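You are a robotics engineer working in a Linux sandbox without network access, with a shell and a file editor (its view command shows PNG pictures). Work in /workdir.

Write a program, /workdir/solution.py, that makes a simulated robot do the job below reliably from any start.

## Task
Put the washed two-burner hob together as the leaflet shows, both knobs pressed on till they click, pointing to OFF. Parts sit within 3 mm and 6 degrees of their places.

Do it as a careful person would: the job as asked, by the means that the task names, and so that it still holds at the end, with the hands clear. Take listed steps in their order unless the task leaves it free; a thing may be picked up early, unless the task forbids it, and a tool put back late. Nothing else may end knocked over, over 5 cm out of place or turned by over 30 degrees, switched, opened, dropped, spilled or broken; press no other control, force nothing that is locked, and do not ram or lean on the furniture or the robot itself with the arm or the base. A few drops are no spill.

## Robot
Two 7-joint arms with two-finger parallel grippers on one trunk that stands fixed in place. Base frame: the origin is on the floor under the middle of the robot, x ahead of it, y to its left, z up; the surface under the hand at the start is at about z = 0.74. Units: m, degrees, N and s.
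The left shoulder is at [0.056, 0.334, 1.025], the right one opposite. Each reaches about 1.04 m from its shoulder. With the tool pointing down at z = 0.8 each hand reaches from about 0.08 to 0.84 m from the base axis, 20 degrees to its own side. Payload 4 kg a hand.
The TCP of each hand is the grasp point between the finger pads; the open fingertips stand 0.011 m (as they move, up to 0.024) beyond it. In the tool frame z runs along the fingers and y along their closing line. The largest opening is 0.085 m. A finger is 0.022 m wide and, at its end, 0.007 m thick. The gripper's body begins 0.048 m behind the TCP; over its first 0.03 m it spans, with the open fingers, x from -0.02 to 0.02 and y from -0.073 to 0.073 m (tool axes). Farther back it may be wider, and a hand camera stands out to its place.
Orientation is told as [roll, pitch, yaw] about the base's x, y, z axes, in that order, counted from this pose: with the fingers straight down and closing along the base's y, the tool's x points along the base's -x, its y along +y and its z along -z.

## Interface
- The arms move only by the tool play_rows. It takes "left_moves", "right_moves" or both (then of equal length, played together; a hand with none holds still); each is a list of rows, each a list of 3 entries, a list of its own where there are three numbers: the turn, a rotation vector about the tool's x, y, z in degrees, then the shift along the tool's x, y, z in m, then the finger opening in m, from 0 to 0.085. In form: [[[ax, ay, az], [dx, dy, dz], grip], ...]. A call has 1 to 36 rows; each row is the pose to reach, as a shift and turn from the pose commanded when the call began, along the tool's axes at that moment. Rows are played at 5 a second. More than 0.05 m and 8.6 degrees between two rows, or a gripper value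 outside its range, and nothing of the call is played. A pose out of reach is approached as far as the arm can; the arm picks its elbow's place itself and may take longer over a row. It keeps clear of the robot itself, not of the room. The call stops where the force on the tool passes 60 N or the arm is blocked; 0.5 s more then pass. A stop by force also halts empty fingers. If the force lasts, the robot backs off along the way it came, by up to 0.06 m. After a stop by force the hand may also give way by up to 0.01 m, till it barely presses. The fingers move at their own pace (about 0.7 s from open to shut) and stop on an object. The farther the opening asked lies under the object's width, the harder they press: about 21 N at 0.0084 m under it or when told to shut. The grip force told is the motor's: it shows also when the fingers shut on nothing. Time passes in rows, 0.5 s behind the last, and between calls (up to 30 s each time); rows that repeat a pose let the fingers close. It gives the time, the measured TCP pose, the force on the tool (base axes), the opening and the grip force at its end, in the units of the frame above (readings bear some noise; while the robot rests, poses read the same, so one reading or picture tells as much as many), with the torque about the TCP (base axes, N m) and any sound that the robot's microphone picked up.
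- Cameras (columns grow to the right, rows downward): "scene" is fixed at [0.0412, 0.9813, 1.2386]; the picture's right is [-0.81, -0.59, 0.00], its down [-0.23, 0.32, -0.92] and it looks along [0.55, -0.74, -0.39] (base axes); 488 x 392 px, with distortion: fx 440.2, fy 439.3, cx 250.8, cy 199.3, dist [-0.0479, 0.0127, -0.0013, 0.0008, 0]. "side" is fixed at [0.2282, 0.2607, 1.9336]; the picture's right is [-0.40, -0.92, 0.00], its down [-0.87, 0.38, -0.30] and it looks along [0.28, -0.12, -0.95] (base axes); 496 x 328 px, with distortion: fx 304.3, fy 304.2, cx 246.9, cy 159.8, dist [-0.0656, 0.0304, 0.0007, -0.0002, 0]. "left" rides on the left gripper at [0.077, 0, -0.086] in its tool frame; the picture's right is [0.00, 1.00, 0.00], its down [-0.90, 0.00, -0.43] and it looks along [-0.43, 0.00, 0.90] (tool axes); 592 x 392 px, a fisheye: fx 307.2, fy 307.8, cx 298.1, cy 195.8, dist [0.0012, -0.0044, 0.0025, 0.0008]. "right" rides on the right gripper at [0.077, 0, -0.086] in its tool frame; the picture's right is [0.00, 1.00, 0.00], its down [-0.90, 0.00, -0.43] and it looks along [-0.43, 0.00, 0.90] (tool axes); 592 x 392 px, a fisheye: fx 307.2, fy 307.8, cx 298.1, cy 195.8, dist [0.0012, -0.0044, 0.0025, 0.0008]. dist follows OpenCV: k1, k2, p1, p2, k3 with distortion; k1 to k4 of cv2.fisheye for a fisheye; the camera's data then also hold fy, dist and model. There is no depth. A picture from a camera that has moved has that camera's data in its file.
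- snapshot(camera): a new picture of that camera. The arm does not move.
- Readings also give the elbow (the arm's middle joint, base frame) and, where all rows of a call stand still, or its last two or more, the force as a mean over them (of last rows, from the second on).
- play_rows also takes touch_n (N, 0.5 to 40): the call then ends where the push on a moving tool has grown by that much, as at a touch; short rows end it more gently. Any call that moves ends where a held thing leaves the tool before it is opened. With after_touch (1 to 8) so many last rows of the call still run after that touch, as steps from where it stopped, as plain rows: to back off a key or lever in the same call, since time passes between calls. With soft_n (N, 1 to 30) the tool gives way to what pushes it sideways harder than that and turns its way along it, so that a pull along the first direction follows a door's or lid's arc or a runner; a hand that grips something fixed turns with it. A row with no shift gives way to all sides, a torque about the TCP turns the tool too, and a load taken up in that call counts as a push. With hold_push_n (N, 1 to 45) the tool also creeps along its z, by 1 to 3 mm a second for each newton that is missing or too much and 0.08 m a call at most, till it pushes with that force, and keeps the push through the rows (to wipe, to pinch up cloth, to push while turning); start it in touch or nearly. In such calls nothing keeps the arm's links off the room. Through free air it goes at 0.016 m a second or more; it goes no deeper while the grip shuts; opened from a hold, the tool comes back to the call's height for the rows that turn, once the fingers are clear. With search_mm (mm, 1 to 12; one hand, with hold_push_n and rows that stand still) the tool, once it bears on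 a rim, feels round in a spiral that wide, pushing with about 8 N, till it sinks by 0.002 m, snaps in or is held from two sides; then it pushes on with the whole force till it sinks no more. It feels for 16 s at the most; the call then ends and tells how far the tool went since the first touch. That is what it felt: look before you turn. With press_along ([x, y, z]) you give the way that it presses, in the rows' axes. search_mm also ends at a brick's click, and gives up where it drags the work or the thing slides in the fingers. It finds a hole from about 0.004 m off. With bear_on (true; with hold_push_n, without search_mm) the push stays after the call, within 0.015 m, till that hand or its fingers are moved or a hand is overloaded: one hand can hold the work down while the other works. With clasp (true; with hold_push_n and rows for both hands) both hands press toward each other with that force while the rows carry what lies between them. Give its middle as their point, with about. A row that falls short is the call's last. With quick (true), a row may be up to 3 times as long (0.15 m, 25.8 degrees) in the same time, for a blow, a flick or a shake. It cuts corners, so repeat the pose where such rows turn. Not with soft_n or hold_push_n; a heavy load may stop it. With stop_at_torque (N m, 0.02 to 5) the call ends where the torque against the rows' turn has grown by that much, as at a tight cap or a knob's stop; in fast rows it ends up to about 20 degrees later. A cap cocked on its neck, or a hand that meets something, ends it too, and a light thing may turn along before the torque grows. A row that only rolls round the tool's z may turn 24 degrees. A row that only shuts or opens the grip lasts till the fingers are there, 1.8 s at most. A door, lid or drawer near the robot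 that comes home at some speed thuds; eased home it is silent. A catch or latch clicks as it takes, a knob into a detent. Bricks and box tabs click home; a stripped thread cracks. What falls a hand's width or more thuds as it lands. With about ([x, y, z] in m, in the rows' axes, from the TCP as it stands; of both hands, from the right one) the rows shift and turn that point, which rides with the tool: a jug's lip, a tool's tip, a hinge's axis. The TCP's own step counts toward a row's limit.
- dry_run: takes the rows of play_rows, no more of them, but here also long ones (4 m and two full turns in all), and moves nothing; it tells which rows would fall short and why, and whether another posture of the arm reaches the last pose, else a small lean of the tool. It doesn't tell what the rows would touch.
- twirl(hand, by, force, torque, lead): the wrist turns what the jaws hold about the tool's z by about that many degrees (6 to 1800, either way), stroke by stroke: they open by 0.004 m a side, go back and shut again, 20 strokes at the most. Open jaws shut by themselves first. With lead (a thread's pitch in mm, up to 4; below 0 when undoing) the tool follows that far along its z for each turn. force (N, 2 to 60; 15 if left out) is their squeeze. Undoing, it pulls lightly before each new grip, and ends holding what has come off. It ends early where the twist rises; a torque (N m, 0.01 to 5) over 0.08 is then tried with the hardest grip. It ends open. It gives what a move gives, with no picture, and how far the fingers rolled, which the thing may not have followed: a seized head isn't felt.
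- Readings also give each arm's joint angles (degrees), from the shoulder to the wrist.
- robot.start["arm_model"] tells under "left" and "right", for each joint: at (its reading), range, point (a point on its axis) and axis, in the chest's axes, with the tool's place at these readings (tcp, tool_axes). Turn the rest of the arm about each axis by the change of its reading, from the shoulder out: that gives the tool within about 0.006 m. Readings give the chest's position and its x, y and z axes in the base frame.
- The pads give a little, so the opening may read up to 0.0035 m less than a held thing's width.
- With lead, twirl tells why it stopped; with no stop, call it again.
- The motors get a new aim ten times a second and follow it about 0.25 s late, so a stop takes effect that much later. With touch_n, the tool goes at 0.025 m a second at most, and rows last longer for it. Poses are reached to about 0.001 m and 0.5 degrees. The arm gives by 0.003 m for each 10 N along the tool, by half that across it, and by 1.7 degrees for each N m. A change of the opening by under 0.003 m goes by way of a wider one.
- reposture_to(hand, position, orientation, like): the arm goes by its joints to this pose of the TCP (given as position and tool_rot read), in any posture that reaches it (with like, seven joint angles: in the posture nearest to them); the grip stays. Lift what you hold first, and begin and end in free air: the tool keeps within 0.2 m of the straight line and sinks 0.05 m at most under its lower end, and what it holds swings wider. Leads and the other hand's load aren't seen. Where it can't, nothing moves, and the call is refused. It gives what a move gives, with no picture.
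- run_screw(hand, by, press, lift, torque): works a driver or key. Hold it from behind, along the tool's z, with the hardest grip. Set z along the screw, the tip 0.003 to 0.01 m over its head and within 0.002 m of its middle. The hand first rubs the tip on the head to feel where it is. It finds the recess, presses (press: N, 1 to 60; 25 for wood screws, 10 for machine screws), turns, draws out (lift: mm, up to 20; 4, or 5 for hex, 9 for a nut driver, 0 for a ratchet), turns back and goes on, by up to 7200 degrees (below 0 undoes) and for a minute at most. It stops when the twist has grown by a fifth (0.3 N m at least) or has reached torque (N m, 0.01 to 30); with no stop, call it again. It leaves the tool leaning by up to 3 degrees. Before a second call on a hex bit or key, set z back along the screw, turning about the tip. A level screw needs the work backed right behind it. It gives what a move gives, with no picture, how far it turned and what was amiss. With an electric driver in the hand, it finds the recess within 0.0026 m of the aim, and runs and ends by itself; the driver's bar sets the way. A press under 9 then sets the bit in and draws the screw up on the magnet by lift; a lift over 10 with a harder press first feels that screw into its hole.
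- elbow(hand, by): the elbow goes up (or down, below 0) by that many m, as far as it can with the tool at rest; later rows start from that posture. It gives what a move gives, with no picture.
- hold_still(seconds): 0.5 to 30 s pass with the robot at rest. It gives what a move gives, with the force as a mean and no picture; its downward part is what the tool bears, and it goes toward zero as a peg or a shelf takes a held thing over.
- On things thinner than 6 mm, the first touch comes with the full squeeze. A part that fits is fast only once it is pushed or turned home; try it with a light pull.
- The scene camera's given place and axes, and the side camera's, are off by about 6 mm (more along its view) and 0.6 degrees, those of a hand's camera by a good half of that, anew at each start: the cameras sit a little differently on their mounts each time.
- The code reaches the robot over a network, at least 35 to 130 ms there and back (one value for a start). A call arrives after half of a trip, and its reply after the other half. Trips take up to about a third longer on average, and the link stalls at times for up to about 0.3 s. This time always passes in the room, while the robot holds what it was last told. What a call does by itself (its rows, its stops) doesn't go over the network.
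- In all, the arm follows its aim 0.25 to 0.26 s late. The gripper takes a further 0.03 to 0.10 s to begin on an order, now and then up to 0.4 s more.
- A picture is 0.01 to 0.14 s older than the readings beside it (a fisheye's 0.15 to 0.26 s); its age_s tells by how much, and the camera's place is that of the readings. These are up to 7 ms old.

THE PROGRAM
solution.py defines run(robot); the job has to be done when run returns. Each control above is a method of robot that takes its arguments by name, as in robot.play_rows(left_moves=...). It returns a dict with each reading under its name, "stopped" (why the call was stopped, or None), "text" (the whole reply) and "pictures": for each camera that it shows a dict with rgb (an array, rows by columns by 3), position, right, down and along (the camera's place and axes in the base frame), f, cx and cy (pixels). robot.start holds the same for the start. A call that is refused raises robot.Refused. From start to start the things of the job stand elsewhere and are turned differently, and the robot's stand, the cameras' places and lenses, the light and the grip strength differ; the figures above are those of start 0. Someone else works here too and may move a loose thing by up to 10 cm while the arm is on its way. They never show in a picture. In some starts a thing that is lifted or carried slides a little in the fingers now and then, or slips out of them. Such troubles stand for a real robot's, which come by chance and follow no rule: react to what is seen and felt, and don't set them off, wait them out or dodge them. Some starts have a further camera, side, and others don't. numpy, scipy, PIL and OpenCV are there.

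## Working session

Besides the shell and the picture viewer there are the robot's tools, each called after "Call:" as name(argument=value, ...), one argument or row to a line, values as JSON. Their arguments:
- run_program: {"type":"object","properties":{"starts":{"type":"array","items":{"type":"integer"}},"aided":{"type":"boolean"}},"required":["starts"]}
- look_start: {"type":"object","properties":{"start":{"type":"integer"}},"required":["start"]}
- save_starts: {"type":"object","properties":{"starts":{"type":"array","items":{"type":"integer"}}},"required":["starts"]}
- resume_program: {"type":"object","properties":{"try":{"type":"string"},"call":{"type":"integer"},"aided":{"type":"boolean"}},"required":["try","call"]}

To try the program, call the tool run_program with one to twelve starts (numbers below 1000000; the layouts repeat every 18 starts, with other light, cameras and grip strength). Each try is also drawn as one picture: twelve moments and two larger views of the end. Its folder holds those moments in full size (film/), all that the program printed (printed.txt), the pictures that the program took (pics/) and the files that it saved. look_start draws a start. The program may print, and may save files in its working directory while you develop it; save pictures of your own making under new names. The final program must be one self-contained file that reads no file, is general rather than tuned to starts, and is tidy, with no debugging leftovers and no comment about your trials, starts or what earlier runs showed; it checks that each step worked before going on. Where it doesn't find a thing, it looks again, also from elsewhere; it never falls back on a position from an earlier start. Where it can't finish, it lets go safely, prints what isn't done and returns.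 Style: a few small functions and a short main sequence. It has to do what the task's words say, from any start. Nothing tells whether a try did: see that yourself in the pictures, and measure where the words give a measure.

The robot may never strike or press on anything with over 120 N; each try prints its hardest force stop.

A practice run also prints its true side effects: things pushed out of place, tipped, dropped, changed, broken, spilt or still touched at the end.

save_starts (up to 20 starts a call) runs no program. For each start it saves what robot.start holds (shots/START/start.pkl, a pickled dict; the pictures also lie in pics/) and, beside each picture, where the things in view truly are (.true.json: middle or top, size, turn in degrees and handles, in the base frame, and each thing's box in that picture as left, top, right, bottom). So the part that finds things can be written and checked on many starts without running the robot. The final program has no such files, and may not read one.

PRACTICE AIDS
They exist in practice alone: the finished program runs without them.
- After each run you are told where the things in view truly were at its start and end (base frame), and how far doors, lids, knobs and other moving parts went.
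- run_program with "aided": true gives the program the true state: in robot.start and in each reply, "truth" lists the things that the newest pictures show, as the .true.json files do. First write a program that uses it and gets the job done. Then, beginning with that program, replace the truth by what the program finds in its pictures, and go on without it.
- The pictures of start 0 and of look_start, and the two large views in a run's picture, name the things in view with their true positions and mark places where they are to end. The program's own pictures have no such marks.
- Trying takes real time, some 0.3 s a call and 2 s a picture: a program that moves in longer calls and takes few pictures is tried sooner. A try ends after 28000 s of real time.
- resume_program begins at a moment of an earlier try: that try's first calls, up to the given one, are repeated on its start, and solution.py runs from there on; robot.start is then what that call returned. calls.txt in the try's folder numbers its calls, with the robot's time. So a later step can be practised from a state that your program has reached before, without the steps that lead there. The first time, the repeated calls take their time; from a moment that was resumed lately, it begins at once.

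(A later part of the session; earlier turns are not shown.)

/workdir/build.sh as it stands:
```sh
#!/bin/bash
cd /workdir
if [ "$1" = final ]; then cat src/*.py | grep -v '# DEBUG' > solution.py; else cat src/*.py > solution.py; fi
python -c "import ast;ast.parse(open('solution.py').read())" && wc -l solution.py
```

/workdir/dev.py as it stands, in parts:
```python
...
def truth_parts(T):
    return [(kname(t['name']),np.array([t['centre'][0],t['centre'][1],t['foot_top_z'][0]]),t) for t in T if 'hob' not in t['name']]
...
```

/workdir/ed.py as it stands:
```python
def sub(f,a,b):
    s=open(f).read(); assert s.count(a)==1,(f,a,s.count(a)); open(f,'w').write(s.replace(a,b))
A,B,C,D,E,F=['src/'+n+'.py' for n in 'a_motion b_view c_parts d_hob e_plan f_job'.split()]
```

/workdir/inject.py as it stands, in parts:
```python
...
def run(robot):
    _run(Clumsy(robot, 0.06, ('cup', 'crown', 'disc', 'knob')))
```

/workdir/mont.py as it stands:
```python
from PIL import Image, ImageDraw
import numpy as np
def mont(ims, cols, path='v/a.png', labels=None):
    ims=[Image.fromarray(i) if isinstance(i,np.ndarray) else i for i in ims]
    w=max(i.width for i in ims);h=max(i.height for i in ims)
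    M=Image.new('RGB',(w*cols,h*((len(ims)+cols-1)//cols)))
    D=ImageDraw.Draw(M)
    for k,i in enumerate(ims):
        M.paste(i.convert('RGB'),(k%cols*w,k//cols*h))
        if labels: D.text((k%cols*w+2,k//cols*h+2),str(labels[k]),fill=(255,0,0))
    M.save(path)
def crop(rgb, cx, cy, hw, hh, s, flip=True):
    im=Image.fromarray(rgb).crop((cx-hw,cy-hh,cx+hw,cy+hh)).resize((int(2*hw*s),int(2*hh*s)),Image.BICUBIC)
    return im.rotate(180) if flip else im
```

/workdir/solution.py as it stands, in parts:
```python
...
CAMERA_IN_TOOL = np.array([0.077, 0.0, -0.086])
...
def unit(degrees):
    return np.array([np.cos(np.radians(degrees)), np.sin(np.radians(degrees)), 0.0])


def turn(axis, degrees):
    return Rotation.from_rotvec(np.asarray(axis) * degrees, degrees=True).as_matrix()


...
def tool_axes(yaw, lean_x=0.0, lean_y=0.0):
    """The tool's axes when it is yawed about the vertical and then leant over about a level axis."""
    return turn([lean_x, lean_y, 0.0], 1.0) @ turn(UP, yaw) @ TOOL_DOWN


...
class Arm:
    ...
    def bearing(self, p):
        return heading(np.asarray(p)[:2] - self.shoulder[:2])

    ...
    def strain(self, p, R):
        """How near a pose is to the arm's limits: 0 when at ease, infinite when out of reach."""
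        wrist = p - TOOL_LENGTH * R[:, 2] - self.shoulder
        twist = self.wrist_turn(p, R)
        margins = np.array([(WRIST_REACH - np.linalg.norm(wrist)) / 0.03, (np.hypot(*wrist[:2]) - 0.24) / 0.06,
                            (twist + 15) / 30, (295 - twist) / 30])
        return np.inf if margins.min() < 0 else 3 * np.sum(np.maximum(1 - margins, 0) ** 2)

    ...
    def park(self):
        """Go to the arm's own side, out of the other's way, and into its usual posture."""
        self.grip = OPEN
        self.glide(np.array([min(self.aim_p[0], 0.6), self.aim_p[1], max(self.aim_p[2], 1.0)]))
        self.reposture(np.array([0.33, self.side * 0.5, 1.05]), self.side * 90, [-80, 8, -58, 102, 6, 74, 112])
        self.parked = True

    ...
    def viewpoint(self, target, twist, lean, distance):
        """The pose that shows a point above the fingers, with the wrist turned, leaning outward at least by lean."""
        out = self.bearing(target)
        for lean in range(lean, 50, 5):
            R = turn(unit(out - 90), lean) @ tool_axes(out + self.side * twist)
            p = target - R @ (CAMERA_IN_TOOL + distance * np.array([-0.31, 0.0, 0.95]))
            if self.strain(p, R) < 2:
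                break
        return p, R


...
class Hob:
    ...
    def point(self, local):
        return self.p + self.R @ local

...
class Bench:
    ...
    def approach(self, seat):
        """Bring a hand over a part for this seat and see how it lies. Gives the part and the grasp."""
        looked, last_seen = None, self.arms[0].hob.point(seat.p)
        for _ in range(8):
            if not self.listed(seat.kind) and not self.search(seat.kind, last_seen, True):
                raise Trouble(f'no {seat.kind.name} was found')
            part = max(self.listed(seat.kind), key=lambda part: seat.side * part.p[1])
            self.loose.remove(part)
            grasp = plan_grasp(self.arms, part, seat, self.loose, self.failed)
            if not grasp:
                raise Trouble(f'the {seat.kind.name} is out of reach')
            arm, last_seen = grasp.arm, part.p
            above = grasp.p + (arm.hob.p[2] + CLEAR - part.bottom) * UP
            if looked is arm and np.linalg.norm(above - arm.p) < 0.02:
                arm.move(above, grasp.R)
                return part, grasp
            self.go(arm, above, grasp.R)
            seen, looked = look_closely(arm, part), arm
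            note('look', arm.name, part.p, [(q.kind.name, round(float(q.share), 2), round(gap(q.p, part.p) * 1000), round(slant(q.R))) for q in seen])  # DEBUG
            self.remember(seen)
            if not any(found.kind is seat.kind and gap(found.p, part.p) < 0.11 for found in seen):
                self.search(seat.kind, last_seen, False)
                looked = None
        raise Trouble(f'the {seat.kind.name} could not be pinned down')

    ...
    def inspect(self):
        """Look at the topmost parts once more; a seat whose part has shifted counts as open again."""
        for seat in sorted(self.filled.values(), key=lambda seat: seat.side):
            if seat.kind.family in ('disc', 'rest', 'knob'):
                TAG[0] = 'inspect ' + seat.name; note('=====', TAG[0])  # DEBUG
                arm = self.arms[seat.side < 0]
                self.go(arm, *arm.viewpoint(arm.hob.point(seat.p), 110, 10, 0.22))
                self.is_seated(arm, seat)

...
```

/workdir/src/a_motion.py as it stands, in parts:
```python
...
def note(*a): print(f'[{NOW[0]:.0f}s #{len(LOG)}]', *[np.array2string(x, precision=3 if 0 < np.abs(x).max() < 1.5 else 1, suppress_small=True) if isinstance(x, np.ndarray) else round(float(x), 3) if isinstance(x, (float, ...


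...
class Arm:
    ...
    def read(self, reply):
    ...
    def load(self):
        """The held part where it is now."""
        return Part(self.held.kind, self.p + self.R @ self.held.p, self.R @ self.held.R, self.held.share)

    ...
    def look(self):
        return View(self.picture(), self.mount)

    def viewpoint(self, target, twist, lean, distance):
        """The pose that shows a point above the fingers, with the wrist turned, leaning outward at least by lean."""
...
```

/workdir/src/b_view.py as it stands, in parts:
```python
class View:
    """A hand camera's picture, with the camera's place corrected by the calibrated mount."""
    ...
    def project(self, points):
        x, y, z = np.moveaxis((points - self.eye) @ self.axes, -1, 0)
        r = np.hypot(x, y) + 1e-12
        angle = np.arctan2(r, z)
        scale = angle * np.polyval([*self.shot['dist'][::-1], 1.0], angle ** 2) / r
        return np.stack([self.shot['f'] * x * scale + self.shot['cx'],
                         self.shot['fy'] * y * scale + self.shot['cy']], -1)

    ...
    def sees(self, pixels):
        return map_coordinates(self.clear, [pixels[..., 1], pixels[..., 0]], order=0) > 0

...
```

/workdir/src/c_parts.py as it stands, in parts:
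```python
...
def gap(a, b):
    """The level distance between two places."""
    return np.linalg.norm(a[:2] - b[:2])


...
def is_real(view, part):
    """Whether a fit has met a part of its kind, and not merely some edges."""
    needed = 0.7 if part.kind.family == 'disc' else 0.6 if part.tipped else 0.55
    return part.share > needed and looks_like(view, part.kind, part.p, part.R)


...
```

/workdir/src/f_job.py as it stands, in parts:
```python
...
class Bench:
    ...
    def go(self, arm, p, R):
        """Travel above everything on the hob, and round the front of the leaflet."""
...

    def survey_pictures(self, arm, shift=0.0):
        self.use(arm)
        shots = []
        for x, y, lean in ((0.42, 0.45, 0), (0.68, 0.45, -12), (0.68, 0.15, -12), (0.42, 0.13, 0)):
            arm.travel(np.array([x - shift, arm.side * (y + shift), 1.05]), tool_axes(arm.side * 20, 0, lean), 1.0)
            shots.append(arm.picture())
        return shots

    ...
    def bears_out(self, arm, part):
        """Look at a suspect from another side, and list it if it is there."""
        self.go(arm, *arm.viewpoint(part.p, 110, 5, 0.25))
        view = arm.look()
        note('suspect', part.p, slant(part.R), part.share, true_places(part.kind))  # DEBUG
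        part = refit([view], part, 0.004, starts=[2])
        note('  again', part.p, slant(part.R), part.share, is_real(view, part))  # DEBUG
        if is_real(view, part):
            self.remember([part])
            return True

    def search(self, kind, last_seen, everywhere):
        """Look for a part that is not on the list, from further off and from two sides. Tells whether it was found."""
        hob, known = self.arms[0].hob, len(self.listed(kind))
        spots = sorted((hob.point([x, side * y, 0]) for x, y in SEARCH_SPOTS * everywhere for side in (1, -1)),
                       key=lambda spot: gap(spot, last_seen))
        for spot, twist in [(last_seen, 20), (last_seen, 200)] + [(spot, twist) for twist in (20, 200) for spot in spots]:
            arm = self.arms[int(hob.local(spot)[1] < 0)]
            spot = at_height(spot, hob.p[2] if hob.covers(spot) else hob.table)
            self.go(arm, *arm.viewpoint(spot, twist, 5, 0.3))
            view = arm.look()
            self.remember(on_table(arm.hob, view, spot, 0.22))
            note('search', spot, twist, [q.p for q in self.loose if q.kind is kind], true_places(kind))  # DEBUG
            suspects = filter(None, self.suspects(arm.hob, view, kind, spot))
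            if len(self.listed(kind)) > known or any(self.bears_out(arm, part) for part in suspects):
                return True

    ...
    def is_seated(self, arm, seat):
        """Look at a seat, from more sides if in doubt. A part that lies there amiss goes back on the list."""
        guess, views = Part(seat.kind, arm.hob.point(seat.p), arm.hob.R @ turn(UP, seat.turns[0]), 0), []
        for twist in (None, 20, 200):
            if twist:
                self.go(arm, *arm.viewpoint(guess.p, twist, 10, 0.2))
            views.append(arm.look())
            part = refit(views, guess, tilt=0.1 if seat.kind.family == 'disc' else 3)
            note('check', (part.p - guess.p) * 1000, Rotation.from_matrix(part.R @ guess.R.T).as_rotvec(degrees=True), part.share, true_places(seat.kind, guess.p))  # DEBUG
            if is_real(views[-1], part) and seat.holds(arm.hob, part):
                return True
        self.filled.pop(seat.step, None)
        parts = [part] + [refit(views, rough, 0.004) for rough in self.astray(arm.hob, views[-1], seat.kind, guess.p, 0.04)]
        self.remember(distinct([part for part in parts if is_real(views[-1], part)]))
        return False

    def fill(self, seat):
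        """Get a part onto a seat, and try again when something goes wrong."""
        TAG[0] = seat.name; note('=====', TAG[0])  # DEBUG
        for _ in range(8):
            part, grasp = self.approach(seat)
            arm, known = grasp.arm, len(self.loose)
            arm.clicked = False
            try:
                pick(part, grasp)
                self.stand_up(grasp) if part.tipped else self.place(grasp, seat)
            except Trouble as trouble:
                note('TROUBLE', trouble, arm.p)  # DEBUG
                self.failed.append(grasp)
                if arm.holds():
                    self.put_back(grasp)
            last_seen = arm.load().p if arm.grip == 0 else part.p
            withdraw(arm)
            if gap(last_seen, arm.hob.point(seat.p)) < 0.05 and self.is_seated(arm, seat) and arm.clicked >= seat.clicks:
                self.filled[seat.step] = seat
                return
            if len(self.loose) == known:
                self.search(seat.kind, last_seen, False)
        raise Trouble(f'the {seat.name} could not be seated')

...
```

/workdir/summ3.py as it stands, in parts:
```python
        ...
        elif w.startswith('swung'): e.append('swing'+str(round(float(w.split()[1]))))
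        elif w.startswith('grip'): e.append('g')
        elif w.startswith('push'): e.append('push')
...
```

```bash
cd /workdir && sed -i "s/inj=False; tag=''; hob=None/inj=False; tag='none'; hob=None/" t33.py && python t33.py 2>&1 | tail -40
```

```text
019_start15 left dish [-0.146  0.426  0.003] ['0', '0']
019_start15 left big crown [-0.24  -0.115  0.08 ] ['0']
019_start15 right small crown [-0.214  0.099  0.083] ['0']
019_start15 right rest [ 0.192 -0.419  0.111] ['0', '0']
019_start15 right rest [-0.033 -0.215  0.114] []
019_start3 right small crown [-0.237  0.399  0.06 ] ['0']
022_start1 right dish [-0.093 -0.267  0.085] ['0', '0']
022_start12 left dish [-0.169  0.449  0.085] ['0', '0']
022_start13 right dish [-0.048 -0.419  0.087] ['0', '0']
022_start13 right dish [-0.016 -0.312  0.087] ['0', '0']
022_start5 left big cup [-0.235  0.14   0.096] ['0']
022_start5 left dish [-0.14   0.456  0.087] ['0', '0']
022_start9 right rest [-0.002 -0.229  0.115] ['0', '0']
023_start24 left dish [0.001 0.062 0.084] ['5']
023_start24 right dish [-0.044 -0.306  0.074] ['0', '0']
026_start20 right small cup [-0.105 -0.177  0.102] ['143']
026_start21 left big cup [-0.227  0.146  0.076] ['67']
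026_start23 left big disc [-0.143  0.3    0.078] ['0']
026_start23 left knob [-0.223  0.064  0.088] ['0', '0']
Counter({'cup': 105, 'knob': 71, 'dish': 56, 'crown': 53, 'disc': 43, 'rest': 40, 'none': 1})
true [('cup', 0.681, 'True'), ('cup', 0.749, 'True'), ('knob', 0.789, 'True'), ('knob', 0.8, 'True'), ('knob', 0.863, 'True'), ('knob', 0.915, 'True')]
false cup 134 [0.608, 0.615, 0.616, 0.617, 0.621, 0.629, 0.669, 0.671, 0.683, 0.693, 0.697]
false knob 29 [0.603, 0.615, 0.641, 0.645, 0.714]
```

```bash
cd /workdir && cat > e1.py <<'EOF'
exec(open('ed.py').read())
sub(C,"0.6 if part.tipped else 0.55","0.63 if part.tipped else 0.55")
sub(F,'''    def survey_pictures(self, arm, shift=0.0):''','''    def view_of(self, arm, target, twist, lean, distance):
        """A picture of a point from the viewpoint asked for, or from as near to it as the arm gets."""
        with suppress(Trouble):
            self.go(arm, *arm.viewpoint(target, twist, lean, distance))
        return arm.look()

    def survey_pictures(self, arm, shift=0.0):''')
sub(F,'''        self.go(arm, *arm.viewpoint(part.p, 110, 5, 0.25))
        view = arm.look()
''','''        view = self.view_of(arm, part.p, 110, 5, 0.25)
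''')
sub(F,'''            self.go(arm, *arm.viewpoint(spot, twist, 5, 0.3))
            view = arm.look()
''','''            view = self.view_of(arm, spot, twist, 5, 0.3)
''')
sub(F,'''            if twist:
                self.go(arm, *arm.viewpoint(guess.p, twist, 10, 0.2))
            views.append(arm.look())
''','''            views.append(self.view_of(arm, guess.p, twist, 10, 0.2) if twist else arm.look())
''')
sub(F,'''            except Trouble as trouble:
                note('TROUBLE', trouble, arm.p)  # DEBUG
''','''            except (Trouble, arm.robot.Refused):
                note('TROUBLE', __import__('sys').exc_info()[1], arm.p)  # DEBUG
''')
EOF
python e1.py && python - <<'EOF'
import pickle,numpy as np
for d,t0 in (('027_start2',1130),('027_start6',520)):
    E=pickle.load(open(f'/workdir/runs/{d}/err.pkl','rb'))
    for e in E[-7:]: print(d,e[0],round(e[1]),np.round(e[4],3),np.round(e[5]*1000),np.round(e[6]),np.round(e[7]).astype(int))
EOF
```

```text
027_start2 right 1139 [0.501 0.125 0.886] [-0.  1.  0.] [-0.  0. -0.] [ 48  64 -43  56  73  95  55]
027_start2 right 1142 [0.502 0.123 1.   ] [ 1. -1.  0.] [0. 0. 0.] [ 49  57 -44  47  72 104  66]
027_start2 left 1152 [0.477 0.127 1.003] [ 1. -1.  1.] [ 0. -0.  0.] [-14  34 -66  89  34  73 130]
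027_start2 left 1164 [0.492 0.129 0.978] [1. 0. 1.] [ 0. -0. -0.] [ -2  28 -40  90  21  64  53]
027_start2 left 1170 [0.519 0.122 0.951] [ 2. -1.  1.] [-0.  0. -0.] [  9  60 -15  40 -10 115 -36]
027_start2 left 1171 [0.518 0.123 0.887] [1. 0. 2.] [-0.  0. -0.] [  9  63 -14  45  -9 107 -33]
027_start2 left 1177 [0.518 0.121 0.986] [  1.  -1. -16.] [-0. -0.  0.] [  7  60 -26  36  -3 118 -42]
027_start6 right 490 [ 0.561 -0.073  1.001] [ 1. -0. -0.] [-0. -0.  0.] [  0  45 -60  68  40  82 133]
027_start6 right 512 [ 0.561 -0.073  1.002] [ 1. -0. -0.] [-0. -0. -0.] [  0  45 -60  68  40  82 133]
027_start6 left 520 [0.428 0.208 1.003] [-1.  1.  2.] [0. 0. 0.] [-33  24 -70 102  26  66 134]
027_start6 left 530 [0.53 0.21 0.98] [ 0.  1. -0.] [ 0. -0.  0.] [-10  28 -37  88  19  65  54]
027_start6 left 546 [0.53  0.209 0.986] [ 0.  0. -0.] [ 0. -0.  0.] [-10  28 -37  88  19  66  54]
027_start6 left 548 [0.434 0.185 0.988] [-1.  1.  1.] [ 0. -0.  0.] [-12  17 -42 103  14  60  57]
027_start6 left 552 [0.298 0.234 0.964] [100. -39.  15.] [-15.  24.  31.] [ -8 -21 -18 145 -25  30 152]
```

```bash
cd /workdir && cat > e1.py <<'EOF'
exec(open('ed.py').read())
sub(A,'''        """The pose that shows a point above the fingers, with the wrist turned, leaning outward at least by lean."""
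        out = self.bearing(target)
        for lean in range(lean, 50, 5):
            R = turn(unit(out - 90), lean) @ tool_axes(out + self.side * twist)
            p = target - R @ (CAMERA_IN_TOOL + distance * np.array([-0.31, 0.0, 0.95]))
            if self.strain(p, R) < 2:
                break
        return p, R
''','''        """The pose that shows a point above the fingers, with the wrist turned, leaning outward by lean or as it can."""
        out, sight = self.bearing(target), CAMERA_IN_TOOL + distance * np.array([-0.31, 0.0, 0.95])
        axes = [turn(unit(out - 90), angle) @ tool_axes(out + self.side * twist)
                for angle in (*range(lean, 50, 5), -5, -15, -25)]
        return min(((target - R @ sight, R) for R in axes), key=lambda pose: max(self.strain(*pose), 2))
''')
sub(F,'''    def view_of(self, arm, target, twist, lean, distance):
        """A picture of a point from the viewpoint asked for, or from as near to it as the arm gets."""
        with suppress(Trouble):
            self.go(arm, *arm.viewpoint(target, twist, lean, distance))
        return arm.look()
''','''    def reach(self, arm, p, R):
        """Take an empty hand to a pose, if need be by way of the arm's usual posture. Tells whether it got there."""
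        for again in (False, True):
            if again:
                arm.park()
            with suppress(Trouble):
                self.go(arm, p, R)
                return True
            note('reach failed', arm.name, p, arm.p)  # DEBUG

    def view_of(self, arm, target, twist, lean, distance):
        self.reach(arm, *arm.viewpoint(target, twist, lean, distance))
        return arm.look()
''')
sub(F,'''            self.go(arm, above, grasp.R)
            seen, looked''','''            if not self.reach(arm, above, grasp.R):
                self.failed.append(grasp)
            seen, looked''')
sub(F,"self.go(arm, *arm.viewpoint(arm.hob.point(seat.p), 110, 10, 0.22))","self.reach(arm, *arm.viewpoint(arm.hob.point(seat.p), 110, 10, 0.22))")
sub('summ3.py',"        elif w.startswith('grip')","        elif w.startswith('reach failed'): e.append('REACH')\n        elif w.startswith('grip')")
EOF
python e1.py && ./build.sh && sed "s/0.06, ('cup', 'crown', 'disc', 'knob')/0.12, ('crown', 'disc')/" inject.py >> solution.py && echo "STEPS = [s for s in STEPS if s[0] not in ('rest', 'knob')]" >> solution.py
```

```text
1205 solution.py
```

Call:
run_program(
  starts=[8,9,10,12,13,14],
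  aided=true,
)

```text
start 8: the program ran to its end; ended at 1055 s after 360 calls; force stops 0; side effects: none; picture: runs/028_start8/film.png
truly, at the start (base frame, m): big burner cup middle [0.466, 0.245, 0.758], turned -71.0 degrees; spill dish middle [0.653, 0.417, 0.746], turned -61.0 degrees; big flame crown middle [0.463, -0.141, 0.748], turned -7.0 degrees; big burner disc middle [0.441, 0.384, 0.747], turned -114.0 degrees; pot rest middle [0.888, 0.433, 0.763], turned -78.0 degrees; small burner cup middle [0.475, -0.224, 0.758], turned 67.0 degrees; spill dish middle [0.612, -0.362, 0.746], turned -80.0 degrees; small flame crown middle [0.448, 0.133, 0.748], turned 12.0 degrees; small burner disc middle [0.464, -0.358, 0.747], turned -152.0 degrees; pot rest middle [0.819, -0.366, 0.763], turned 79.0 degrees; control knob middle [0.484, 0.065, 0.751], turned -84.0 degrees; control knob middle [0.45, 0.001, 0.751], turned 26.0 degrees; two-burner hob middle [0.671, 0.023, 0.779], turned -90.0 degrees
truly, at the end (base frame, m): big burner cup middle [0.691, 0.157, 0.794], turned -71.0 degrees; spill dish middle [0.653, 0.417, 0.746], turned -61.0 degrees; big flame crown middle [0.463, -0.141, 0.748], turned -7.0 degrees; big burner disc middle [0.441, 0.384, 0.747], turned -114.0 degrees; pot rest middle [0.888, 0.433, 0.763], turned -78.0 degrees; small burner cup middle [0.66, -0.089, 0.796], turned 84.0 degrees; spill dish middle [0.612, -0.362, 0.746], turned -80.0 degrees; small flame crown middle [0.448, 0.133, 0.748], turned 12.0 degrees; small burner disc middle [0.464, -0.358, 0.747], turned -152.0 degrees; pot rest middle [0.819, -0.366, 0.763], turned 79.0 degrees; control knob middle [0.484, 0.065, 0.751], turned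 -84.0 degrees; control knob middle [0.45, 0.001, 0.751], turned 26.0 degrees
Stopped: no small cup was found
Not done: right cup, left dish, right dish, left crown, right crown, left disc, right disc

start 9: the program ran to its end; ended at 708 s after 470 calls; force stops 0; side effects: hob2 knob small on the floor; picture: runs/028_start9/film.png
truly, at the start (base frame, m): big burner cup middle [0.398, 0.183, 0.758], turned 119.0 degrees; spill dish middle [0.538, 0.405, 0.746], turned 2.0 degrees; big flame crown middle [0.401, -0.14, 0.748], turned 144.0 degrees; big burner disc middle [0.406, 0.282, 0.747], turned -92.0 degrees; pot rest middle [0.81, 0.413, 0.763], turned 55.0 degrees; small burner cup middle [0.413, -0.252, 0.758], turned 130.0 degrees; spill dish middle [0.549, -0.38, 0.746], turned -89.0 degrees; small flame crown middle [0.418, 0.092, 0.748], turned -94.0 degrees; small burner disc middle [0.419, -0.342, 0.747], turned -122.0 degrees; pot rest middle [0.739, -0.492, 0.763], turned -175.0 degrees; control knob middle [0.435, 0.009, 0.751], turned -18.0 degrees; control knob middle [0.424, -0.06, 0.751], turned 159.0 degrees; two-burner hob middle [0.621, -0.027, 0.779], turned -90.0 degrees
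truly, at the end (base frame, m): big burner cup middle [0.641, 0.107, 0.794], turned 124.0 degrees; spill dish middle [0.641, 0.107, 0.802], turned -33.0 degrees; big flame crown middle [0.642, 0.107, 0.815], turned 141.0 degrees; big burner disc middle [0.641, 0.107, 0.826], turned -96.0 degrees; pot rest middle [0.81, 0.413, 0.763], turned 55.0 degrees; small burner cup middle [0.641, -0.162, 0.794], turned 129.0 degrees; spill dish middle [0.641, -0.163, 0.802], turned -64.0 degrees; small flame crown middle [0.641, -0.162, 0.815], turned -125.0 degrees; small burner disc middle [0.641, -0.162, 0.826], turned -111.0 degrees; pot rest middle [0.739, -0.492, 0.763], turned -175.0 degrees; control knob middle [0.435, 0.009, 0.751], turned -18.0 degrees; control knob middle [-0.475, 1.141, 0.016], turned 134.0 degrees

start 10: the program ran to its end; ended at 916 s after 560 calls; force stops 0; side effects: none; picture: runs/028_start10/film.png
truly, at the start (base frame, m): big burner cup middle [0.458, 0.257, 0.758], turned 67.0 degrees; spill dish middle [0.609, 0.408, 0.746], turned -94.0 degrees; big flame crown middle [0.458, -0.084, 0.748], turned -72.0 degrees; big burner disc middle [0.453, 0.389, 0.747], turned -65.0 degrees; pot rest middle [0.817, 0.45, 0.763], turned 112.0 degrees; small burner cup middle [0.472, -0.192, 0.758], turned 164.0 degrees; spill dish middle [0.592, -0.345, 0.746], turned -80.0 degrees; small flame crown middle [0.467, 0.162, 0.748], turned -20.0 degrees; small burner disc middle [0.429, -0.298, 0.747], turned -108.0 degrees; pot rest middle [0.801, -0.403, 0.763], turned -146.0 degrees; control knob middle [0.455, 0.076, 0.751], turned -75.0 degrees; control knob middle [0.429, 0.009, 0.751], turned 42.0 degrees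; two-burner hob middle [0.671, 0.022, 0.779], turned -90.0 degrees
truly, at the end (base frame, m): big burner cup middle [0.691, 0.158, 0.794], turned 66.0 degrees; spill dish middle [0.692, 0.156, 0.802], turned -124.0 degrees; big flame crown middle [0.691, 0.159, 0.815], turned -32.0 degrees; big burner disc middle [0.692, 0.159, 0.826], turned -95.0 degrees; pot rest middle [0.817, 0.45, 0.763], turned 112.0 degrees; small burner cup middle [0.691, -0.113, 0.794], turned 165.0 degrees; spill dish middle [0.69, -0.113, 0.802], turned -49.0 degrees; small flame crown middle [0.691, -0.113, 0.815], turned -51.0 degrees; small burner disc middle [0.692, -0.113, 0.826], turned -145.0 degrees; pot rest middle [0.801, -0.403, 0.763], turned -146.0 degrees; control knob middle [0.455, 0.076, 0.751], turned -75.0 degrees; control knob middle [0.429, 0.009, 0.751], turned 42.0 degrees

start 12: the program ran to its end; ended at 1025 s after 412 calls; force stops 0; side effects: none; picture: runs/028_start12/film.png
truly, at the start (base frame, m): big burner cup middle [0.427, 0.233, 0.758], turned -92.0 degrees; spill dish middle [0.521, 0.494, 0.746], turned 21.0 degrees; big flame crown middle [0.401, -0.102, 0.748], turned -88.0 degrees; big burner disc middle [0.464, 0.329, 0.747], turned 62.0 degrees; pot rest middle [0.744, 0.399, 0.763], turned -111.0 degrees; small burner cup middle [0.386, -0.186, 0.758], turned 10.0 degrees; spill dish middle [0.547, -0.358, 0.746], turned -125.0 degrees; small flame crown middle [0.392, 0.153, 0.748], turned -170.0 degrees; small burner disc middle [0.396, -0.326, 0.747], turned 92.0 degrees; pot rest middle [0.801, -0.358, 0.763], turned 51.0 degrees; control knob middle [0.403, 0.049, 0.751], turned -89.0 degrees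; control knob middle [0.393, -0.018, 0.751], turned 53.0 degrees; two-burner hob middle [0.621, 0.022, 0.779], turned -90.0 degrees
truly, at the end (base frame, m): big burner cup middle [0.641, 0.157, 0.794], turned -92.0 degrees; spill dish middle [0.64, 0.158, 0.802], turned -25.0 degrees; big flame crown middle [0.39, -0.037, 0.762], turned -96.0 degrees; big burner disc middle [0.464, 0.329, 0.747], turned 62.0 degrees; pot rest middle [0.744, 0.399, 0.763], turned -111.0 degrees; small burner cup middle [0.641, -0.113, 0.794], turned 11.0 degrees; spill dish middle [0.641, -0.111, 0.802], turned -109.0 degrees; small flame crown middle [0.392, 0.153, 0.748], turned -170.0 degrees; small burner disc middle [0.396, -0.326, 0.747], turned 92.0 degrees; pot rest middle [0.801, -0.358, 0.763], turned 51.0 degrees; control knob middle [0.403, 0.049, 0.751], turned -89.0 degrees; control knob middle [0.386, -0.013, 0.751], turned 53.0 degrees
Stopped: no big crown was found
Not done: left crown, right crown, left disc, right disc

start 13: the program ran to its end; ended at 1106 s after 520 calls; force stops 0; side effects: none; picture: runs/028_start13/film.png
truly, at the start (base frame, m): big burner cup middle [0.419, 0.383, 0.758], turned 105.0 degrees; spill dish middle [0.496, 0.664, 0.746], turned 79.0 degrees; big flame crown middle [0.418, 0.047, 0.748], turned -85.0 degrees; big burner disc middle [0.388, 0.521, 0.747], turned -12.0 degrees; pot rest middle [0.725, 0.56, 0.763], turned 9.0 degrees; small burner cup middle [0.407, -0.099, 0.758], turned -6.0 degrees; spill dish middle [0.638, -0.198, 0.746], turned -76.0 degrees; small flame crown middle [0.425, 0.303, 0.748], turned 3.0 degrees; small burner disc middle [0.445, -0.213, 0.747], turned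 -156.0 degrees; pot rest middle [0.854, -0.24, 0.763], turned 150.0 degrees; control knob middle [0.415, 0.202, 0.751], turned -85.0 degrees; control knob middle [0.399, 0.119, 0.751], turned -84.0 degrees; two-burner hob middle [0.621, 0.173, 0.779], turned -90.0 degrees
truly, at the end (base frame, m): big burner cup middle [0.641, 0.308, 0.794], turned 90.0 degrees; spill dish middle [0.64, 0.308, 0.802], turned 34.0 degrees; big flame crown middle [0.64, 0.308, 0.815], turned -62.0 degrees; big burner disc middle [0.388, 0.521, 0.747], turned -12.0 degrees; pot rest middle [0.725, 0.56, 0.763], turned 9.0 degrees; small burner cup middle [0.641, 0.037, 0.794], turned 25.0 degrees; spill dish middle [0.64, 0.037, 0.802], turned -64.0 degrees; small flame crown middle [0.528, -0.012, 0.814], turned -52.0 degrees; small burner disc middle [0.445, -0.213, 0.747], turned -156.0 degrees; pot rest middle [0.854, -0.24, 0.763], turned 150.0 degrees; control knob middle [0.415, 0.202, 0.751], turned -85.0 degrees; control knob middle [0.399, 0.119, 0.751], turned -84.0 degrees
Stopped: no small crown was found
Not done: right crown, left disc, right disc

start 14: the program ran to its end; ended at 1325 s after 619 calls; force stops 0; side effects: none; picture: runs/028_start14/film.png
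truly, at the start (base frame, m): big burner cup middle [0.416, 0.233, 0.758], turned -78.0 degrees; spill dish middle [0.644, 0.414, 0.746], turned 169.0 degrees; big flame crown middle [0.397, -0.096, 0.748], turned -66.0 degrees; big burner disc middle [0.391, 0.403, 0.747], turned -75.0 degrees; pot rest middle [0.895, 0.413, 0.763], turned -11.0 degrees; small burner cup middle [0.54, -0.286, 0.758], turned 155.0 degrees; spill dish middle [0.553, -0.423, 0.746], turned 175.0 degrees; small flame crown middle [0.413, 0.139, 0.748], turned -100.0 degrees; small burner disc middle [0.407, -0.367, 0.747], turned 125.0 degrees; pot rest middle [0.788, -0.444, 0.763], turned 24.0 degrees; control knob middle [0.437, 0.026, 0.751], turned -91.0 degrees; control knob middle [0.363, -0.01, 0.751], turned 131.0 degrees; two-burner hob middle [0.621, 0.023, 0.779], turned -90.0 degrees
truly, at the end (base frame, m): big burner cup middle [0.641, 0.158, 0.794], turned -77.0 degrees; spill dish middle [0.641, 0.159, 0.802], turned 132.0 degrees; big flame crown middle [0.642, 0.157, 0.815], turned -34.0 degrees; big burner disc middle [0.391, 0.403, 0.747], turned -75.0 degrees; pot rest middle [0.895, 0.413, 0.763], turned -11.0 degrees; small burner cup middle [0.642, -0.112, 0.794], turned 170.0 degrees; spill dish middle [0.641, -0.113, 0.802], turned -169.0 degrees; small flame crown middle [0.524, -0.156, 0.814], turned 44.0 degrees; small burner disc middle [0.407, -0.367, 0.747], turned 125.0 degrees; pot rest middle [0.788, -0.444, 0.763], turned 24.0 degrees; control knob middle [0.437, 0.026, 0.751], turned -91.0 degrees; control knob middle [0.363, -0.01, 0.751], turned 131.0 degrees
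Stopped: no small crown was found
Not done: right crown, left disc, right disc
```

```bash
cd /workdir; python summ3.py 028
```

```text
## 028_start10 910s #94 
     right dish: g drop c c c g drop c c c bump c c c g c
     left big crown: moved s g INJ0 drop s Y0 g c
     left big disc: g INJ0 drop c
     right small disc: g INJ180 drop s Y178 g swing60 s Y4 g c
## 028_start12 1008s #76 Stopped: no big crown was found
     right small cup: g drop s Y68 g swing2 s Y1 g c
     left big crown: g INJ149 drop s s n35 s s s s s s s s s s s s s s s s s s s n23 n70 s n27 s s
## 028_start13 1088s #103 Stopped: no small crown was found
     left big crown: g INJ6 drop c c c g c
     right small crown: g INJ180 drop s Y5 g swing58 s n17 n54 s n24 s n2 s n2 s n2 s n1 n54 s n84 n86 s s n16 s n1 s n7 s n89 n91 s s s n1 n77 n147 s n26 n60 s n1 s n76 s n45 s n0 s n57 s s s
## 028_start14 1307s #114 Stopped: no small crown was found
     left big crown: g INJ0 drop c c c s Y3 g c
     right small crown: g INJ180 drop s s moved s Y1 g nohold s g nohold s Y2 g swing58 s n13 s n20 n174 s s n0 n72 n57 s s n0 n54 s n0 s s s n1 s n10 s s s s n1 n72 n59 s n21 n54 s s n92 s s n0 s s s s
## 028_start8 1047s #85 Stopped: no small cup was found
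     right small cup: g drop c c c s n78 s n74 n87 n81 s n91 s n76 n83 n102 s n80 s n76 n97 s s n73 s n78 s n78 s n2 n102 s n49 n54 s n63 s n107 s n72 n86 n91 s n63 n108 n75 s n88 s n76 s n78 s n53 s n65 n142 s s n82 n84 s n61
## 028_start9 702s #78 
     left big crown: g INJ0, 89 drop s g c
     right small crown: g INJ10, 89 drop c c c s Y11 g c
     left big disc: g INJ0, 89 drop s Y2 g c
     right small disc: g INJ0 drop s g c
     inspect right small disc: c c
```

```bash
cd /workdir && cat > t34.py <<'EOF'
exec(open('dev.py').read())
ims=[];labs=[]
for d,n,p,after in [('8','small cup',[0.66,-0.089,0.796],'drop'),('12','big crown',[0.39,-0.037,0.762],'INJECT'),('13','small crown',[0.528,-0.012,0.814],'stood'),('14','small crown',[0.524,-0.156,0.814],'stood')]:
    L=pickle.load(open(f'runs/028_start{d}/log.pkl','rb')); p=np.array(p); k=0
    for i,s in enumerate(L):
        t=[t for nn,q,t in truth_parts(s['truth'] or []) if nn==n and gap(q,p)<0.005]
        v=View(s,s['mount'])
        if not t or not v.sees(v.project(p[None]))[0] or np.linalg.norm(v.eye-p)>0.36: continue
        c=v.project(p).round().astype(int); h=int(16/np.linalg.norm(v.eye-p))
        if min(c)<h: continue
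        ims.append(cv2.resize(s['rgb'][c[1]-h:c[1]+h,c[0]-h:c[0]+h],(200,200),interpolation=cv2.INTER_CUBIC)); labs.append(f'{d}:{i+1} t{t[0]["tilt"]}'); k+=1
        if k==5: break
mont(ims,5,labels=labs); print(labs)
EOF
python t34.py
```

```text
['8:25 t71', '8:26 t71', '8:27 t71', '8:28 t71', '8:29 t71', '12:51 t149', '12:56 t149', '12:61 t149', '12:66 t149', '12:71 t149', '13:55 t0', '13:56 t0', '13:57 t0', '13:58 t0', '13:59 t0', '14:73 t0', '14:74 t0', '14:75 t0', '14:76 t0', '14:77 t0']
```

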